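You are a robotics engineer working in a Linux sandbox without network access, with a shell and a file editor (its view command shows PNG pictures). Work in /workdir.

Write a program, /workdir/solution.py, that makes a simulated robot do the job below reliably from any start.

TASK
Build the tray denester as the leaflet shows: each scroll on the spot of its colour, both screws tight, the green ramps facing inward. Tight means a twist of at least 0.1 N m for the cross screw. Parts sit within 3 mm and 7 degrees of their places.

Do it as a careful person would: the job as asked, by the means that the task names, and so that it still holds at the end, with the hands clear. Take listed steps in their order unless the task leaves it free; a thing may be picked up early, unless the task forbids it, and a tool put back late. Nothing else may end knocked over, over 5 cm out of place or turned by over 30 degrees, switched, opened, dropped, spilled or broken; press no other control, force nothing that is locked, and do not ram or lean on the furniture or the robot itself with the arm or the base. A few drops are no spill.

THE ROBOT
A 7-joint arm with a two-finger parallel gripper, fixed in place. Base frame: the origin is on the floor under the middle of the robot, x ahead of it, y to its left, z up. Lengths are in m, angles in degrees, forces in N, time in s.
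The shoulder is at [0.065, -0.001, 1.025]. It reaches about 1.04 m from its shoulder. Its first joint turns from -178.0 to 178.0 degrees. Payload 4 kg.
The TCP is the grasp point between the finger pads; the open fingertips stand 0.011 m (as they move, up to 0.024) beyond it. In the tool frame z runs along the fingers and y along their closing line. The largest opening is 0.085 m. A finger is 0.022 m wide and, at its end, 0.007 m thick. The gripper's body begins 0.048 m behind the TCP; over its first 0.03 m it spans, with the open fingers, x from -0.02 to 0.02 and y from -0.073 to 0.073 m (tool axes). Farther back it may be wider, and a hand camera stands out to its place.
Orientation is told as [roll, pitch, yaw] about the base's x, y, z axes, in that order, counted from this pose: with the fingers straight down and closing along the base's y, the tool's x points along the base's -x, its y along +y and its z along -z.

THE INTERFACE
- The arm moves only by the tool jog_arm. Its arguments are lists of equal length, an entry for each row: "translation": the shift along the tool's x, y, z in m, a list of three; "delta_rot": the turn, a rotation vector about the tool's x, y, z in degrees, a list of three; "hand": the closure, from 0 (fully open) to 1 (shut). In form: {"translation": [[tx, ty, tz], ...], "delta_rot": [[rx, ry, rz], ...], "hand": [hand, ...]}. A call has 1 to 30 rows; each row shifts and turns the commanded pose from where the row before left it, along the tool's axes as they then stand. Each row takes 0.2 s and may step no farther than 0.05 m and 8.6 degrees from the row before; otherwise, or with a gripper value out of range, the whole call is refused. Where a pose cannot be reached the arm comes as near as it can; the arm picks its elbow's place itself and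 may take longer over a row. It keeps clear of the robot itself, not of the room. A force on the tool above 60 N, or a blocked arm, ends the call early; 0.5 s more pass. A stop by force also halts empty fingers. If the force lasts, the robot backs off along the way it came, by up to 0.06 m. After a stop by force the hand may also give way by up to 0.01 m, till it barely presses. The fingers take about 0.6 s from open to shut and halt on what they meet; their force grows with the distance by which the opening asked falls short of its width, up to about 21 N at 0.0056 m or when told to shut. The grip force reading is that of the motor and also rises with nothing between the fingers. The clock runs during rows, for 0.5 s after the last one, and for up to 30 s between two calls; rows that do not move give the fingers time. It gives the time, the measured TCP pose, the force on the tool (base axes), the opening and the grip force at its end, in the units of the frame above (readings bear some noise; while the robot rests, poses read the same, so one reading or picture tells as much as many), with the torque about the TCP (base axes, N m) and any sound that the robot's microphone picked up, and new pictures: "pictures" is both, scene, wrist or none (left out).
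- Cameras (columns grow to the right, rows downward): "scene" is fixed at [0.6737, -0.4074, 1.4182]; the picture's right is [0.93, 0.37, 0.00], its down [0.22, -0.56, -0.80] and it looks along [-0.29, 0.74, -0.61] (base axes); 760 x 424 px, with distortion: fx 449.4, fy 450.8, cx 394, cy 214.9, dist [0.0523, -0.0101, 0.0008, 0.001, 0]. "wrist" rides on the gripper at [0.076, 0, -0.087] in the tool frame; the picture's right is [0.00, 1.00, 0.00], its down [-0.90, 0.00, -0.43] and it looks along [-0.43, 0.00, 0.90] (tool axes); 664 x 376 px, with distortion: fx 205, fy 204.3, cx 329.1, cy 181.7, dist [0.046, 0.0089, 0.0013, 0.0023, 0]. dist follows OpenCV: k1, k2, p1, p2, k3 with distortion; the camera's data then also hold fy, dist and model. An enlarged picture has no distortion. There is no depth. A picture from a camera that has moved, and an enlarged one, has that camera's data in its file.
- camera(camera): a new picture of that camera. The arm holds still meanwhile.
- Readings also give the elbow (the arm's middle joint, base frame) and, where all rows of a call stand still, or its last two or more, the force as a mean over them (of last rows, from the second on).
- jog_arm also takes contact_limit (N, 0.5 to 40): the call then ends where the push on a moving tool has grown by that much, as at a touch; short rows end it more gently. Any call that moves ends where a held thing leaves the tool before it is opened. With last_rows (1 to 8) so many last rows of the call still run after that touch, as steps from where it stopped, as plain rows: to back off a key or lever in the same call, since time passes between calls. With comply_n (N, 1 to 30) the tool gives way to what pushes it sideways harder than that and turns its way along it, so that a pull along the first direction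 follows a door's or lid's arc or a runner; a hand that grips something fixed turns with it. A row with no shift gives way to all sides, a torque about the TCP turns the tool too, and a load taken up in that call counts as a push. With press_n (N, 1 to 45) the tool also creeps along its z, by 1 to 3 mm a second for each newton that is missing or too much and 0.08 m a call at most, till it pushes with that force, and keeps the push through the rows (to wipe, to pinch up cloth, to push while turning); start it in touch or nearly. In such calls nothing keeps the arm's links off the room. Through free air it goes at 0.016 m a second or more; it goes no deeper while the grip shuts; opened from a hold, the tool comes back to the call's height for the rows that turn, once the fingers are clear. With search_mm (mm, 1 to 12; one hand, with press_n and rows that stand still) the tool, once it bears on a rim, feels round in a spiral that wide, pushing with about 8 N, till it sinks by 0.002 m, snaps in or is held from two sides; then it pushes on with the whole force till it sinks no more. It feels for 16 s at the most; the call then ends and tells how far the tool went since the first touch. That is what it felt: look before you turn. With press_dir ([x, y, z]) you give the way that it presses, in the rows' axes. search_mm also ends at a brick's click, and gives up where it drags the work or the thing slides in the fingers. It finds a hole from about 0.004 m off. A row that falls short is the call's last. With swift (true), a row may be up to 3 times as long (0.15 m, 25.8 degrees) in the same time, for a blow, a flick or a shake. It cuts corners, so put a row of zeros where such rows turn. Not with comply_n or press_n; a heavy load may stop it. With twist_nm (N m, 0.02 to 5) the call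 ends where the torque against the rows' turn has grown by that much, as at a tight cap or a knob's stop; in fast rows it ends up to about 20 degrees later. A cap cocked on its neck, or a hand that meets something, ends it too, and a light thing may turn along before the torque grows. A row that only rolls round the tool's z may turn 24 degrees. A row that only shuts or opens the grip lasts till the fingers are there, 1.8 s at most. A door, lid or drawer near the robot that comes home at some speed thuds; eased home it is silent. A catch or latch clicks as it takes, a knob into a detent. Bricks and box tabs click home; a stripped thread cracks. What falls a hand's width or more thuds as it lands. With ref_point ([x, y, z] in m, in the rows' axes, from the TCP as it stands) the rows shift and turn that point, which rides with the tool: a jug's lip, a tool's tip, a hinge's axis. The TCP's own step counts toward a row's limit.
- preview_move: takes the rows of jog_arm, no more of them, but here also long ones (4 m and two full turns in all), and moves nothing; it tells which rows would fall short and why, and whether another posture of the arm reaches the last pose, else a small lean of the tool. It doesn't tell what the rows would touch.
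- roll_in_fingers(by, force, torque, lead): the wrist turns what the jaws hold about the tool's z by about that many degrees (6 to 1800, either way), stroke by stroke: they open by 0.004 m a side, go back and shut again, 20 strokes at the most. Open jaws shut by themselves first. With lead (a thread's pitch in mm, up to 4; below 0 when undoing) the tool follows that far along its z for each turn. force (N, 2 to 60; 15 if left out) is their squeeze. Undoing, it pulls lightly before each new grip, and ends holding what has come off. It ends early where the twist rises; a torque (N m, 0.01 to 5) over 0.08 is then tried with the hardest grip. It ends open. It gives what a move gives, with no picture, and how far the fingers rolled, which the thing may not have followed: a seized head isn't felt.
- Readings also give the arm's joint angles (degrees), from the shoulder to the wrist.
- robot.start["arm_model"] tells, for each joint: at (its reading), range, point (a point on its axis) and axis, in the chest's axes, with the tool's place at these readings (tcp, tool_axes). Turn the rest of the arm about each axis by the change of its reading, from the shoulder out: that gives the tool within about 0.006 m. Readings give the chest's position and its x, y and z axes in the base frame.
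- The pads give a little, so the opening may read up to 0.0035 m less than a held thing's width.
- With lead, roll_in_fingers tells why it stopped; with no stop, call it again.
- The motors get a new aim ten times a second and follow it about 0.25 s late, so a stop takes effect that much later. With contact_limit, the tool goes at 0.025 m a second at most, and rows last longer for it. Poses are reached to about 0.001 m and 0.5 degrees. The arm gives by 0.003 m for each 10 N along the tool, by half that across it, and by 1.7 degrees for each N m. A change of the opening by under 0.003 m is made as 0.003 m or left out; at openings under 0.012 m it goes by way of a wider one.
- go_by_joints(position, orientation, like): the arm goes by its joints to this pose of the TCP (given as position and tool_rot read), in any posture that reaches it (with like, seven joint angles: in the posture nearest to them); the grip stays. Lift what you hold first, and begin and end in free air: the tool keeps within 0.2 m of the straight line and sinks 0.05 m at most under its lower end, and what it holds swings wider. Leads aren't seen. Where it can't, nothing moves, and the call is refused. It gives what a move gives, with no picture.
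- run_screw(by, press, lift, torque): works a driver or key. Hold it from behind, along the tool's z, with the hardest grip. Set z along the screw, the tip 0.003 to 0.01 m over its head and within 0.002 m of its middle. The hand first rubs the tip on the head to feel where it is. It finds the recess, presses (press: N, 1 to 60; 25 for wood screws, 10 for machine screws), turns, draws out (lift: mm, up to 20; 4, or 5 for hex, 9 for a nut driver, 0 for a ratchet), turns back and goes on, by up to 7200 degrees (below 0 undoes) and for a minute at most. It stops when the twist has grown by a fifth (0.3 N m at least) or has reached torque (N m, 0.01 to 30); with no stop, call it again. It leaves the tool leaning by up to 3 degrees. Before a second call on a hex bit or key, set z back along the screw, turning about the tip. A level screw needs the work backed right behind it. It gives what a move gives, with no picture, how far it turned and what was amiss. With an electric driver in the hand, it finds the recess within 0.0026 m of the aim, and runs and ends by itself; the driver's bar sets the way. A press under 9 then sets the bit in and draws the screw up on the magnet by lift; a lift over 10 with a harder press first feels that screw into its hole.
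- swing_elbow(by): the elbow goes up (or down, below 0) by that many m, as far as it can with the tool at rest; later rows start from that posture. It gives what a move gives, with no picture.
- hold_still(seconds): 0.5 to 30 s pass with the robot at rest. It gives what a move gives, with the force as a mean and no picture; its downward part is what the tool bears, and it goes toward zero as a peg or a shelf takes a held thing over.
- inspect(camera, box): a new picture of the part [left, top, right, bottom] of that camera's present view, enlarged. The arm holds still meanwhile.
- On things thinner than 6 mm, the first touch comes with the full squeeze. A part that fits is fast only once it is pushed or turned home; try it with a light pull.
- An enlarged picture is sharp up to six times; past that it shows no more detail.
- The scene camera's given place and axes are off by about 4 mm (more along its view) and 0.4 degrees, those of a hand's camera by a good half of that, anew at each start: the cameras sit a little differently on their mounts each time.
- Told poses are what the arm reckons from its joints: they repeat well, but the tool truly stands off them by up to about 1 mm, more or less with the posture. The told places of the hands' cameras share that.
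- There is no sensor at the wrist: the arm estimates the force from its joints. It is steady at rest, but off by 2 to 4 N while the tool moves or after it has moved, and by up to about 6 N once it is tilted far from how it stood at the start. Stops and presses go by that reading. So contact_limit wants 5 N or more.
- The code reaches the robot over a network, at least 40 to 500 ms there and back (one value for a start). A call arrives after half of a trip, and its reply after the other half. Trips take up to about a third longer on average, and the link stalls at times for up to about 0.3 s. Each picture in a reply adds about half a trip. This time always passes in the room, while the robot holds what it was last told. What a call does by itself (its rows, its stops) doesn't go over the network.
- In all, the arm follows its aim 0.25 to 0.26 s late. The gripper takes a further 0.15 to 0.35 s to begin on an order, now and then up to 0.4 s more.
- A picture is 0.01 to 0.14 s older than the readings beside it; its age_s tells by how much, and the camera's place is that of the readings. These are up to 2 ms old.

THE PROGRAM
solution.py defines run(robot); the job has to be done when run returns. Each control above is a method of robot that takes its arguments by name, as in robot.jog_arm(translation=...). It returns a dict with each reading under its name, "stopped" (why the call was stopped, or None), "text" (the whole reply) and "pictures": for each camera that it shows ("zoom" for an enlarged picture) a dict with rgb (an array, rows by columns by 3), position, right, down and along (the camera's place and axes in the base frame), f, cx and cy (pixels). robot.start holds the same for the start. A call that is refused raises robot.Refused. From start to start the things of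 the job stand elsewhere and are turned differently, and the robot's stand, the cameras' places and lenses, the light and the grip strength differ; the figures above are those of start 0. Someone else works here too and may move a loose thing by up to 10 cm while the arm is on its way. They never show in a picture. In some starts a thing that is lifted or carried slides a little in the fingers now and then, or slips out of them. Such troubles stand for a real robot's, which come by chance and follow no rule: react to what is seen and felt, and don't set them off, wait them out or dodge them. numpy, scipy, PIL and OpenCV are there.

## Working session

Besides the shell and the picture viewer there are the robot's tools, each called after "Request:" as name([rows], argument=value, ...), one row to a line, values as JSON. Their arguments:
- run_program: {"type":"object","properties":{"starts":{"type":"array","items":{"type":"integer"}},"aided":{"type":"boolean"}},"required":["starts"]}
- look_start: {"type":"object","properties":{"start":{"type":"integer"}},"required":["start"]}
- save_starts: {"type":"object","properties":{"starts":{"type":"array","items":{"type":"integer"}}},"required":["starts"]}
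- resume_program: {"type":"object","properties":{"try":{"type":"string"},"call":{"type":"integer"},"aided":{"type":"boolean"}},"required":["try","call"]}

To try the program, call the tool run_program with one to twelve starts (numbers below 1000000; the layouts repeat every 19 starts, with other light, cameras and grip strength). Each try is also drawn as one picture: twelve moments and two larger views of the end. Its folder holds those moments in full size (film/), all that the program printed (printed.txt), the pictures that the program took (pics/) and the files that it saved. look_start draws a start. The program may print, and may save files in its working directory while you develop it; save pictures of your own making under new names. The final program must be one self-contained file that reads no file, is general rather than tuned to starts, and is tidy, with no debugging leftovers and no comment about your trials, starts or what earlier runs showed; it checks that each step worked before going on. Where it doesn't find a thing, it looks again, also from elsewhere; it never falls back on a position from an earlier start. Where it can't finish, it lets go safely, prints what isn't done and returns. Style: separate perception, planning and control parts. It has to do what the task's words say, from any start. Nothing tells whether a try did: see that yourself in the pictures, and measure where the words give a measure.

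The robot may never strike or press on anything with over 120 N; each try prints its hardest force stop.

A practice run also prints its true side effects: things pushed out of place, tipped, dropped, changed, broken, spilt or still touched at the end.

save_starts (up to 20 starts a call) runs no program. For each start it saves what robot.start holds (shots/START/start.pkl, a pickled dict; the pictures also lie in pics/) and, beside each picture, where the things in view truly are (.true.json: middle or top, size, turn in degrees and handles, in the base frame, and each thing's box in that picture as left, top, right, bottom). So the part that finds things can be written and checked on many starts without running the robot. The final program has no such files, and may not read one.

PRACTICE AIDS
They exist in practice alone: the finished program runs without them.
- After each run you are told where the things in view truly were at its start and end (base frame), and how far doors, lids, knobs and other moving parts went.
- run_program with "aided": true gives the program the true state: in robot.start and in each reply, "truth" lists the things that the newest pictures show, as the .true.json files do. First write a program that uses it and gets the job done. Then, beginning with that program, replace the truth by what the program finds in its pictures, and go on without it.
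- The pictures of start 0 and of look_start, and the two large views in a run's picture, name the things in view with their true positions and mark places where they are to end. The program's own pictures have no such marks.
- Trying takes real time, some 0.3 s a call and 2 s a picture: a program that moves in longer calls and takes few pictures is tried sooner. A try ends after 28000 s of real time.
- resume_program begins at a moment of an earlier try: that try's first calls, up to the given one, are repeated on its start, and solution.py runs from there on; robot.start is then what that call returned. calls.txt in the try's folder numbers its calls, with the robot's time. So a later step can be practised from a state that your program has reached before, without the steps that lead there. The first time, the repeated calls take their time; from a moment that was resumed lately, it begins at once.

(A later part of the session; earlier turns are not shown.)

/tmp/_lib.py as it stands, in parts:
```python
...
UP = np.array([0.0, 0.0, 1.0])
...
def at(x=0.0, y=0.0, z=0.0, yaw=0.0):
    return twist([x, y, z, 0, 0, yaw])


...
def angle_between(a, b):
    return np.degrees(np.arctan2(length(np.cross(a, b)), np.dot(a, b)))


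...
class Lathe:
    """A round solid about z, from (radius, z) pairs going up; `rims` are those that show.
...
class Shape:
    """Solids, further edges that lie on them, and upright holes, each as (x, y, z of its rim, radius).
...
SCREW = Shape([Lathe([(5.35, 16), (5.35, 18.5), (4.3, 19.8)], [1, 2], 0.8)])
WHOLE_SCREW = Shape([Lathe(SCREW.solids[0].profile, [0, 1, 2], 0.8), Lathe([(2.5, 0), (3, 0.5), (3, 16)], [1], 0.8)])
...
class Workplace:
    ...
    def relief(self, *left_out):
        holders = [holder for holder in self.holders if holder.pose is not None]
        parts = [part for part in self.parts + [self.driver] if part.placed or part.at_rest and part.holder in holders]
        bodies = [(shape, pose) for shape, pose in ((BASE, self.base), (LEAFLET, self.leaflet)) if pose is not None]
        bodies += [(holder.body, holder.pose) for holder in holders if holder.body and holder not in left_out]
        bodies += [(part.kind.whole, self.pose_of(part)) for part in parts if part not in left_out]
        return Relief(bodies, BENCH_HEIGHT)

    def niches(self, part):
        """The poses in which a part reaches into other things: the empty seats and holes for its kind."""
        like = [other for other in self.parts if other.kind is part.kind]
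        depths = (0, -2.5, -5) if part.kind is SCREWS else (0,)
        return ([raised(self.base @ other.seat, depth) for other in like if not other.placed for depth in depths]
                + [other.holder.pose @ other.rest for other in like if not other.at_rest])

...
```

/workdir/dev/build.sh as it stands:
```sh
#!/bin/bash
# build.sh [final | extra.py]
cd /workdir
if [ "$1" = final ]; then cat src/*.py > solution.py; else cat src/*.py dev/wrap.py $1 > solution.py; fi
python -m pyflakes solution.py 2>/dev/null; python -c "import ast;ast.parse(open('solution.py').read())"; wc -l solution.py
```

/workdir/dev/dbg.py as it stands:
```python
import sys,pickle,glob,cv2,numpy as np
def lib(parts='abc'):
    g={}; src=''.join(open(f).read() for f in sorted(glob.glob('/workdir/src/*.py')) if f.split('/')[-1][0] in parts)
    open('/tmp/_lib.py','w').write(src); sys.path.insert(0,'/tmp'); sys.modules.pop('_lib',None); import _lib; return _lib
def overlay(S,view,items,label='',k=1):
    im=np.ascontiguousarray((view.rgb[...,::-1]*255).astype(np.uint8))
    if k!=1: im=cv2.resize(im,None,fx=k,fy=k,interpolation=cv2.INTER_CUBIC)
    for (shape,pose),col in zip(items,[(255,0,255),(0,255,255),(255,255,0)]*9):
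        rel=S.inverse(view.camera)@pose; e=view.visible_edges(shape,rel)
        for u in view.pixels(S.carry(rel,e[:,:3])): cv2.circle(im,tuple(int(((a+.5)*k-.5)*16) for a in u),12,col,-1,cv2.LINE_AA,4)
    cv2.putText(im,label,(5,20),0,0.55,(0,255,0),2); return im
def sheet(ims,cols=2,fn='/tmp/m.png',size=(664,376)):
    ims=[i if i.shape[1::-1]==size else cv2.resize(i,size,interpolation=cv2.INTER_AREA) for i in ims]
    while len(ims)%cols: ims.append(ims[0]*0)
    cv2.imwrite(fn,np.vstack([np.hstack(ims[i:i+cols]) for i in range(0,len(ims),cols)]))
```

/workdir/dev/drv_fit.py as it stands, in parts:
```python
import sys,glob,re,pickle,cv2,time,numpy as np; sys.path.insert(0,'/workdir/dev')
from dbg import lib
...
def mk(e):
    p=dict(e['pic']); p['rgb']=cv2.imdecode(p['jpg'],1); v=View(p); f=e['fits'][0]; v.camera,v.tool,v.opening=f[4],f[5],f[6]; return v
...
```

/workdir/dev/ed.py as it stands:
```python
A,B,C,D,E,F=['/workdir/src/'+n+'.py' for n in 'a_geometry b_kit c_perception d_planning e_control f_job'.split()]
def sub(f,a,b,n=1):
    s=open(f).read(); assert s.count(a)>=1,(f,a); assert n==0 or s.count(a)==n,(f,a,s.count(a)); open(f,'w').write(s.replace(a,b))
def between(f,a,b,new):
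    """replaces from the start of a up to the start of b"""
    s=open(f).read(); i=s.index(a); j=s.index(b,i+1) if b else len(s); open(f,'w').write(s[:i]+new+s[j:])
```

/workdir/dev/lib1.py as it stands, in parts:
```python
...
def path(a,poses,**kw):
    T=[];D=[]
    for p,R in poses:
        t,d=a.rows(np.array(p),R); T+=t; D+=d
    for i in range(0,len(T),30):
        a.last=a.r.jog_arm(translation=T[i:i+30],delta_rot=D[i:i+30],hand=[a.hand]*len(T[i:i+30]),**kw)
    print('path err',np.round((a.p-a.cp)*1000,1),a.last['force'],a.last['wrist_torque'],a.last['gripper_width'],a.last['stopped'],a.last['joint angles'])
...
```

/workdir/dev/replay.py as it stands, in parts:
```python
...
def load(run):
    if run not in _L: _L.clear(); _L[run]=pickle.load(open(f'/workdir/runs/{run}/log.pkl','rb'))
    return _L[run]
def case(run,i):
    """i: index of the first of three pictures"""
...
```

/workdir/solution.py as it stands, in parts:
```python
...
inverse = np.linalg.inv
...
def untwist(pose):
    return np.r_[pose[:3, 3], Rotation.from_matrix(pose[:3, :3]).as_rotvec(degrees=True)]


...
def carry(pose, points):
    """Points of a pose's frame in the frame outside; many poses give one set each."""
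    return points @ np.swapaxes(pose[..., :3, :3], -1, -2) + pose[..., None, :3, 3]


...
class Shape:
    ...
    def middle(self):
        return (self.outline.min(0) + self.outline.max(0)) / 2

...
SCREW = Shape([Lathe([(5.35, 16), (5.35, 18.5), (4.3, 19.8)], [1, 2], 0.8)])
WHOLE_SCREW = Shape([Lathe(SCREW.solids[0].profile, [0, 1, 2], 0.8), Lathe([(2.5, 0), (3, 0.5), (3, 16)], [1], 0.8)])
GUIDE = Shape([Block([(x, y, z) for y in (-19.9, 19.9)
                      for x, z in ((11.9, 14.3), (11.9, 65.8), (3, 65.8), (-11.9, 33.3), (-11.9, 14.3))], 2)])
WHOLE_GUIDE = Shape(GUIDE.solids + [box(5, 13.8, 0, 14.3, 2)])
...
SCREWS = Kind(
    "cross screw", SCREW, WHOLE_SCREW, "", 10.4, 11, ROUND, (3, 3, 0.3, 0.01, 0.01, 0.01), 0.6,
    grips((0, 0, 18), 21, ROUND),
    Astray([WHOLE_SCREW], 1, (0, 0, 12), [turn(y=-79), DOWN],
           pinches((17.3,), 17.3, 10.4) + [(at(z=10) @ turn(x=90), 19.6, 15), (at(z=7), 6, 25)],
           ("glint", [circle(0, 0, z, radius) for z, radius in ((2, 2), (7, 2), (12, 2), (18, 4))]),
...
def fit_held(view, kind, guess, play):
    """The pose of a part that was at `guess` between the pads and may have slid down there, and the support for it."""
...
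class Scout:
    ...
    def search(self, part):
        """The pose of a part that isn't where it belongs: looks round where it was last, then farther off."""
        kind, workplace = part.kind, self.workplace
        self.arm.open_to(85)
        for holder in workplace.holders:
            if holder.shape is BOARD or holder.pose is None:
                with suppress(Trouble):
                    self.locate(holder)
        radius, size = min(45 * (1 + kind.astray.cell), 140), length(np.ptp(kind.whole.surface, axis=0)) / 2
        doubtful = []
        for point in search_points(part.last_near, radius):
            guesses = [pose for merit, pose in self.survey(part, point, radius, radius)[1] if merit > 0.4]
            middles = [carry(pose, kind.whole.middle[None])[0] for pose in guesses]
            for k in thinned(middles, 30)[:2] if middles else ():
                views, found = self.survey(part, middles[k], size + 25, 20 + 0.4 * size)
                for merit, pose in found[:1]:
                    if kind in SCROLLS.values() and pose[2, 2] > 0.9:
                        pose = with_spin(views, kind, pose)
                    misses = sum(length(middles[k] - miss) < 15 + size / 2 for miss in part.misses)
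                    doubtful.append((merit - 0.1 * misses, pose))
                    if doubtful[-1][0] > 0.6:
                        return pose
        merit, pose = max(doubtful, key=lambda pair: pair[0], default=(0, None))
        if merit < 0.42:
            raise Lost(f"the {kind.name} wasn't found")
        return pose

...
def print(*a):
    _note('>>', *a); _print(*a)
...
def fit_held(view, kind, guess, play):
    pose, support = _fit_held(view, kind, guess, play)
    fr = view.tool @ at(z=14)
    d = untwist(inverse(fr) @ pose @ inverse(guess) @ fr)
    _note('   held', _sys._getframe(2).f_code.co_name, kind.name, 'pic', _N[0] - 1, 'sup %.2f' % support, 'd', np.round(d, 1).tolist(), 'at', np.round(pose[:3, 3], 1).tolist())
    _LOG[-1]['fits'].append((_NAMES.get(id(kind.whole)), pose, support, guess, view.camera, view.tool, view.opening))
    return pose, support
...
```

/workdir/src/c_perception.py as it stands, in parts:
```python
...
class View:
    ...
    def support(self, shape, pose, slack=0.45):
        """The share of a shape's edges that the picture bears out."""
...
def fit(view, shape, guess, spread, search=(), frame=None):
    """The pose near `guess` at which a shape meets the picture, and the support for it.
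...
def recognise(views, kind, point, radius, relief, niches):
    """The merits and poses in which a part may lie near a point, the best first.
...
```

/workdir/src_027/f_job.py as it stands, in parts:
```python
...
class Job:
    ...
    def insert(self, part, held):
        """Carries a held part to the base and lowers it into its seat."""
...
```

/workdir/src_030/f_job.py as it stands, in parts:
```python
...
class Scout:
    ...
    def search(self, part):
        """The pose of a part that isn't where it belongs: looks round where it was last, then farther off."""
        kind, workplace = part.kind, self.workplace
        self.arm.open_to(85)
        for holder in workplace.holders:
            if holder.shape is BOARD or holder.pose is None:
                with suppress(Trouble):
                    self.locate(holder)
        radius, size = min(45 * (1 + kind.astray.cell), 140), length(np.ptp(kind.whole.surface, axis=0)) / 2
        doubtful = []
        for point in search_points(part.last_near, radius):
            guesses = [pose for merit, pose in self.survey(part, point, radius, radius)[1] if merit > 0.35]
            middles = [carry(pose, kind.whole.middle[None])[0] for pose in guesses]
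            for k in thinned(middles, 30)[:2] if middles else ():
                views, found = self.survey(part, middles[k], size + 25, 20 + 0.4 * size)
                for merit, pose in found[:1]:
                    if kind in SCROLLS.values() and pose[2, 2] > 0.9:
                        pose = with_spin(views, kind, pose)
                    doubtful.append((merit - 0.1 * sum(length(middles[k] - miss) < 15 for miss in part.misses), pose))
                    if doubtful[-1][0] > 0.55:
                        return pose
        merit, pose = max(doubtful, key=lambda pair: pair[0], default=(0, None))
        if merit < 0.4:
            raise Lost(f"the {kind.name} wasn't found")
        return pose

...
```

```bash
cd /workdir && grep -h "REC cross screw" runs/03[1-9]_*/log.txt runs/04*/log.txt | grep -v " r90" | awk '{print $7, $0}' | sort -r | cut -c1-110 | awk '$1>0.48' | tail -32; grep -l "REC cross screw.* r25 0.7[345]" runs/03[4-9]_*/log.txt
```

```text
0.86    REC cross screw pic 88 r25 0.86 [559, 67, 770] ax[0.03, -0.01, -1.0] off1 ; 0.86 [559, 67, 770] ax[0.0
0.85    REC cross screw pic 56 r25 0.85 [642, 205, 771] ax[-0.0, -0.0, 1.0] off1 ; 0.41 [642, 201, 785] ax[0.0
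0.83    REC cross screw pic 231 r25 0.83 [613, 107, 770] ax[-0.02, -0.0, -1.0] off1 ; 0.82 [612, 107, 770] ax[
0.75    REC cross screw pic 185 r25 0.75 [566, 257, 749] ax[-0.01, 0.0, -1.0] off-1 ; 0.75 [566, 257, 750] ax[
0.74    REC cross screw pic 201 r25 0.74 [595, 259, 750] ax[-0.01, 0.03, -1.0] off-1 ; 0.74 [595, 259, 750] ax
0.73    REC cross screw pic 193 r25 0.73 [595, 258, 749] ax[-0.02, -0.01, -1.0] off-1 ; 0.72 [594, 259, 749] a
0.68    REC cross screw pic 223 r25 0.68 [603, 101, 764] ax[0.71, 0.68, 0.2] off1 ; 0.68 [603, 101, 764] ax[0.
0.68    REC cross screw pic 209 r25 0.68 [603, 242, 744] ax[-0.38, 0.9, 0.2] off0 ; 0.68 [603, 242, 745] ax[-0
0.65    REC cross screw pic 77 r25 0.65 [466, 409, 814] ax[-0.0, -0.0, 1.0] off1 ; 0.57 [467, 409, 822] ax[-0.
0.64    REC cross screw pic 48 r25 0.64 [498, 278, 744] ax[0.91, -0.3, 0.27] off1 ; 0.63 [498, 278, 743] ax[0.
0.59    REC cross screw pic 129 r25 0.59 [567, 275, 744] ax[-0.25, -0.95, 0.2] off1 ; 0.58 [567, 275, 744] ax[
0.58    REC cross screw pic 132 r25 0.58 [566, 275, 744] ax[-0.26, -0.94, 0.2] off1 ; 0.56 [567, 275, 743] ax[
0.57    REC cross screw pic 96 r25 0.57 [553, 86, 764] ax[0.2, -0.95, 0.24] off0 ; 0.56 [553, 86, 763] ax[0.21
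0.57    REC cross screw pic 76 r25 0.57 [576, 303, 774] ax[-0.36, 0.91, 0.21] off1 ; 0.57 [576, 303, 774] ax[-
0.51    REC cross screw pic 117 r25 0.51 [529, 160, 752] ax[-0.35, -0.09, -0.93] off79 ; 0.50 [529, 160, 751] 
0.50    REC cross screw pic 99 r25 0.50 [530, 160, 751] ax[-0.38, -0.08, -0.92] off79 ; 0.48 [529, 161, 752] a
0.50    REC cross screw pic 108 r25 0.50 [635, 48, 771] ax[-0.0, -0.0, 1.0] off91 ; 0.25 [640, 50, 777] ax[0.8
```

```bash
cd /workdir && python - <<'EOF'
import sys; sys.path.insert(0,'/workdir/dev')
from ed import *
sub(F,'if doubtful[-1][0] > 0.6:','if doubtful[-1][0] > 0.55:')
EOF
cat > /tmp/t121.py <<'EOF'
import sys,pickle,cv2; sys.path.insert(0,'/workdir/dev')
from drv_fit import *
L=pickle.load(open('/workdir/runs/040_start121/log.pkl','rb'))
e=L[212]; v=mk(e); _,pose,sup,guess,cam,tool,op=e['fits'][0]
p,s=fit_held(v,SCREWS,guess,(1.5,0.7,0.7,0.01,0.01,0.7)); print(s,untwist(inverse(guess)@p).round(1),carry(p,SCREWS.whole.middle[None]))
EOF
python /tmp/t121.py; dev/build.sh dev/x_trace.py; python -c "import ast;ast.parse(open('/workdir/solution.py').read())"; wc -l solution.py
```

```text
0.5615384615384615 [-6.3 -0.1  0.5 -0.5  2.6  0. ] [[602.56060025 244.07161724 759.11655681]]
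2450 solution.py
2450 solution.py
```

```bash
cd /workdir && cat >> /tmp/t121.py <<'EOF'
from dbg import overlay,sheet
p0,s0=fit(v,WHOLE_SCREW,guess,(1.5,0.7,0.7,0.01,0.01,0.7),frame=tool@at(z=14)); print(s0,untwist(inverse(guess)@p0).round(1),v.support(WHOLE_SCREW,guess))
sheet([overlay(S,v,[(WHOLE_SCREW,q)],n) for q,n in ((guess,'guess'),(p0,'first'),(p,'new'))],3,size=(560,317))
EOF
python /tmp/t121.py
```

```text
0.5615384615384615 [-6.3 -0.1  0.5 -0.5  2.6  0. ] [[602.56060025 244.07161724 759.11655681]]
0.43103448275862066 [-0.3 -0.1  0.2 -0.1  0.  -0.1] 0.4396551724137931
```

View /tmp/m.png

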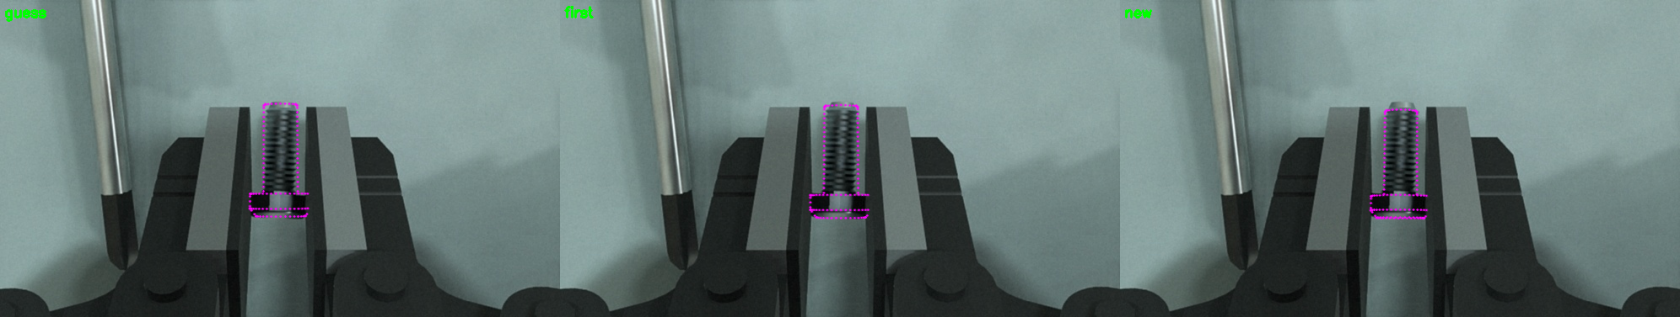

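```bash
cd /workdir && diff -r src_037 src | cut -c1-150; cat > dev/screw_r.py <<'EOF'
"""support and error of held-screw fits for several shank radii"""
import sys,glob,re,pickle,cv2,numpy as np; sys.path.insert(0,'/workdir/dev')
from drv_fit import mk,S
from _lib import *
E=[]
for d in sorted(glob.glob('/workdir/runs/03[1-9]_*')+glob.glob('/workdir/runs/04*_*')):
    try: txt=open(d+'/log.txt').read(); L=None
    except FileNotFoundError: continue
    for k,m in enumerate(re.finditer(r'held \w+ cross screw pic (\d+) sup',txt)):
        L=L or pickle.load(open(d+'/log.pkl','rb')); e=L[int(m[1])]
        _,pose,sup,guess,cam,tool,op=e['fits'][0]; h=inverse(tool)@guess
        slant=angle_between(h[:3,2],-UP)
        if slant>15 or k==1: E.append((d.split('/')[-1],int(m[1]),slant,e))
pickle.dump(E,open('/tmp/screw_held.pkl','wb')); print(len(E),sum(s>15 for _,_,s,_ in E))
for r in (3,2.85,2.7,2.55):
    sh=Shape([Lathe(SCREW.solids[0].profile,[0,1,2],0.8),Lathe([(r-0.5,0),(r,0.5),(r,16)],[1],0.8)]); a=[];b=[]
    for run,i,slant,e in E:
        _,pose,sup,guess,cam,tool,op=e['fits'][0]
        if (run,i) in(('040_start121',213),('040_start121',214)): continue
        p,s=fit(mk(e),sh,guess,(1.5,0.7,0.7,0.01,0.01,0.7),frame=tool@at(z=14)); (b if slant>15 else a).append(s)
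    print(r,'upright',np.percentile(a,[0,10,50]).round(2),'slanted',np.round(sorted(b),2))
EOF
python dev/screw_r.py
```

```text
diff -r src_037/c_perception.py src/c_perception.py
260a261,262
>         x, _, z = carry(inverse(view.tool) @ pose, kind.whole.surface).T
>         support *= ((abs(x) < 12) & (z < FINGERTIP)).any()  # it has to reach in between the pads
268c270,271
<     pose, support = weighed(*fit(view, kind.whole, guess, play, frame=pads))
---
>     crept = (span(14, 2), [0], span(10, 2), [0], span(8, 2), [0]) if kind is DRIVERS else ()
>     pose, support = weighed(*fit(view, kind.whole, guess, play, crept, pads))
diff -r src_037/d_planning.py src/d_planning.py
56,57c56,57
<     excess = np.maximum([2 * (far - EASY_REACH), roll - 125, swivel - 65, bend - 105, 35 - bend], 0)
<     beyond = far > REACH or near < 330 or roll > 165 or bend > 116 or swivel > 95
---
>     excess = np.maximum([2 * (far - EASY_REACH), 4 * (330 - near), roll - 125, swivel - 65, bend - 105, 35 - bend], 0)
>     beyond = far > REACH or near < 312 or roll > 165 or bend > 116 or swivel > 95
492a493
>         lead = -19 if part.kind is SCREWS and pose[2, 2] < -0.9 else 3  # a screw on its head is pushed over instead
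496c497
<             tool = at(*top + 3 * toward + FINGERTIP * UP, yaw) @ DOWN
---
>             tool = at(*top + lead * toward + FINGERTIP * UP, yaw) @ DOWN
diff -r src_037/f_job.py src/f_job.py
5c5
< ATTEMPTS = 10
---
> ATTEMPTS = 20
208c208
<                     if doubtful[-1][0] > 0.6:
---
>                     if doubtful[-1][0] > 0.55:
515a516
>             driver.held = self.scout.look_at_held(driver, IN_HAND)[0]
73 7
3 upright [0.57 0.82 0.86] slanted [0.43 0.93 0.93 0.94 0.95]
2.85 upright [0.57 0.84 0.87] slanted [0.48 0.93 0.93 0.94 0.95]
2.7 upright [0.62 0.82 0.86] slanted [0.54 0.93 0.93 0.94 0.95]
2.55 upright [0.64 0.79 0.84] slanted [0.53 0.93 0.93 0.94 0.95]
```

```bash
cd /workdir && cat > dev/screw_rec.py <<'EOF'
import sys; sys.path.insert(0,'/workdir/dev')
from replay import *
import re
todo=[]
for d in sorted(glob.glob('/workdir/runs/03[1-9]_*')+glob.glob('/workdir/runs/04*_*')):
    try: txt=open(d+'/log.txt').read()
    except FileNotFoundError: continue
    for m in re.finditer(r'REC cross screw pic (\d+) r25 ([\d.]+) .*?off(-?\d+)',txt):
        if float(m[2])>=0.47: todo.append((d.split('/')[-1],int(m[1]),float(m[2]),int(m[3])))
shapes={r:Shape([Lathe(SCREW.solids[0].profile,[0,1,2],0.8),Lathe([(r-0.5,0),(r,0.5),(r,16)],[1],0.8)]) for r in (3,2.7)}
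for run,i,old,off in todo:
    try: views,w,part,r,T=case(run,i)
    except Exception as x: print(run,i,'skip'); continue
    out=[]
    for rad,sh in shapes.items():
        part.kind.astray.likenesses=[sh]
        f=recognise(views,part.kind,r['point'],r['radius'],w.relief(),w.niches(part))
        out.append('%.2f %s'%(f[0][0],carry(f[0][1],sh.middle[None])[0].round()) if f else '-')
    print(run,i,'logged %.2f off %d'%(old,off),' | '.join(out),flush=True)
EOF
python dev/screw_rec.py
```

```text
031_start49 56 logged 0.85 off 1 0.85 [642. 205. 771.] | 0.85 [642. 205. 771.]
031_start50 48 logged 0.64 off 1 0.69 [498. 278. 744.] | 0.68 [498. 278. 743.]
032_start61 77 logged 0.65 off 1 0.69 [466. 409. 814.] | 0.69 [466. 409. 814.]
036_start81 88 logged 0.86 off 1 0.85 [558.  67. 771.] | 0.88 [559.  67. 770.]
036_start81 96 logged 0.57 off 0 0.56 [553.  86. 764.] | 0.58 [553.  86. 764.]
036_start81 99 logged 0.50 off 79 0.50 [530. 160. 751.] | 0.49 [530. 160. 751.]
036_start81 108 logged 0.50 off 91 0.49 [635.  49. 771.] | 0.49 [635.  49. 771.]
036_start81 117 logged 0.51 off 79 0.51 [530. 160. 752.] | 0.49 [529. 160. 752.]
040_start121 76 logged 0.57 off 1 0.60 [576. 303. 774.] | 0.61 [576. 303. 774.]
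040_start121 109 logged 0.47 off 137 0.50 [495. 195. 749.] | 0.48 [495. 195. 750.]
040_start121 129 logged 0.59 off 1 0.61 [566. 275. 744.] | 0.64 [567. 275. 744.]
040_start121 132 logged 0.58 off 1 0.61 [566. 275. 744.] | 0.66 [568. 278. 745.]
040_start121 165 logged 0.48 off 107 0.49 [495. 195. 751.] | 0.47 [495. 195. 751.]
040_start121 177 logged 0.48 off 107 0.47 [495. 195. 751.] | 0.49 [495. 195. 751.]
040_start121 185 logged 0.75 off -1 0.78 [566. 257. 750.] | 0.81 [566. 257. 750.]
040_start121 193 logged 0.73 off -1 0.75 [594. 258. 750.] | 0.77 [594. 258. 750.]
040_start121 201 logged 0.74 off -1 0.77 [595. 259. 750.] | 0.78 [595. 259. 750.]
040_start121 209 logged 0.68 off 0 0.71 [603. 242. 744.] | 0.72 [603. 242. 745.]
040_start121 223 logged 0.68 off 1 0.72 [603. 101. 764.] | 0.72 [603. 101. 764.]
040_start121 231 logged 0.83 off 1 0.84 [612. 107. 770.] | 0.87 [612. 107. 770.]
```

```bash
cd /workdir && python - <<'EOF'
import sys; sys.path.insert(0,'/workdir/dev')
from ed import *
sub(B,'''WHOLE_SCREW = Shape([Lathe(SCREW.solids[0].profile, [0, 1, 2], 0.8), Lathe([(2.5, 0), (3, 0.5), (3, 16)], [1], 0.8)])
''','''WHOLE_SCREW = Shape([Lathe(SCREW.solids[0].profile, [0, 1, 2], 0.8),
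                     Lathe([(2.2, 0), (2.7, 0.5), (2.7, 16)], [1], 0.8)])
''')
EOF
python /tmp/t121.py; dev/build.sh dev/x_trace.py; python -c "import ast;ast.parse(open('/workdir/solution.py').read())"
```

```text
0.5431034482758621 [-0.3 -0.   0.3 -0.3  0.  -0.2] [[603.07988763 242.87779565 764.5299859 ]]
0.5431034482758621 [-0.3 -0.   0.3 -0.3  0.  -0.2] 0.5086206896551724
2451 solution.py
```

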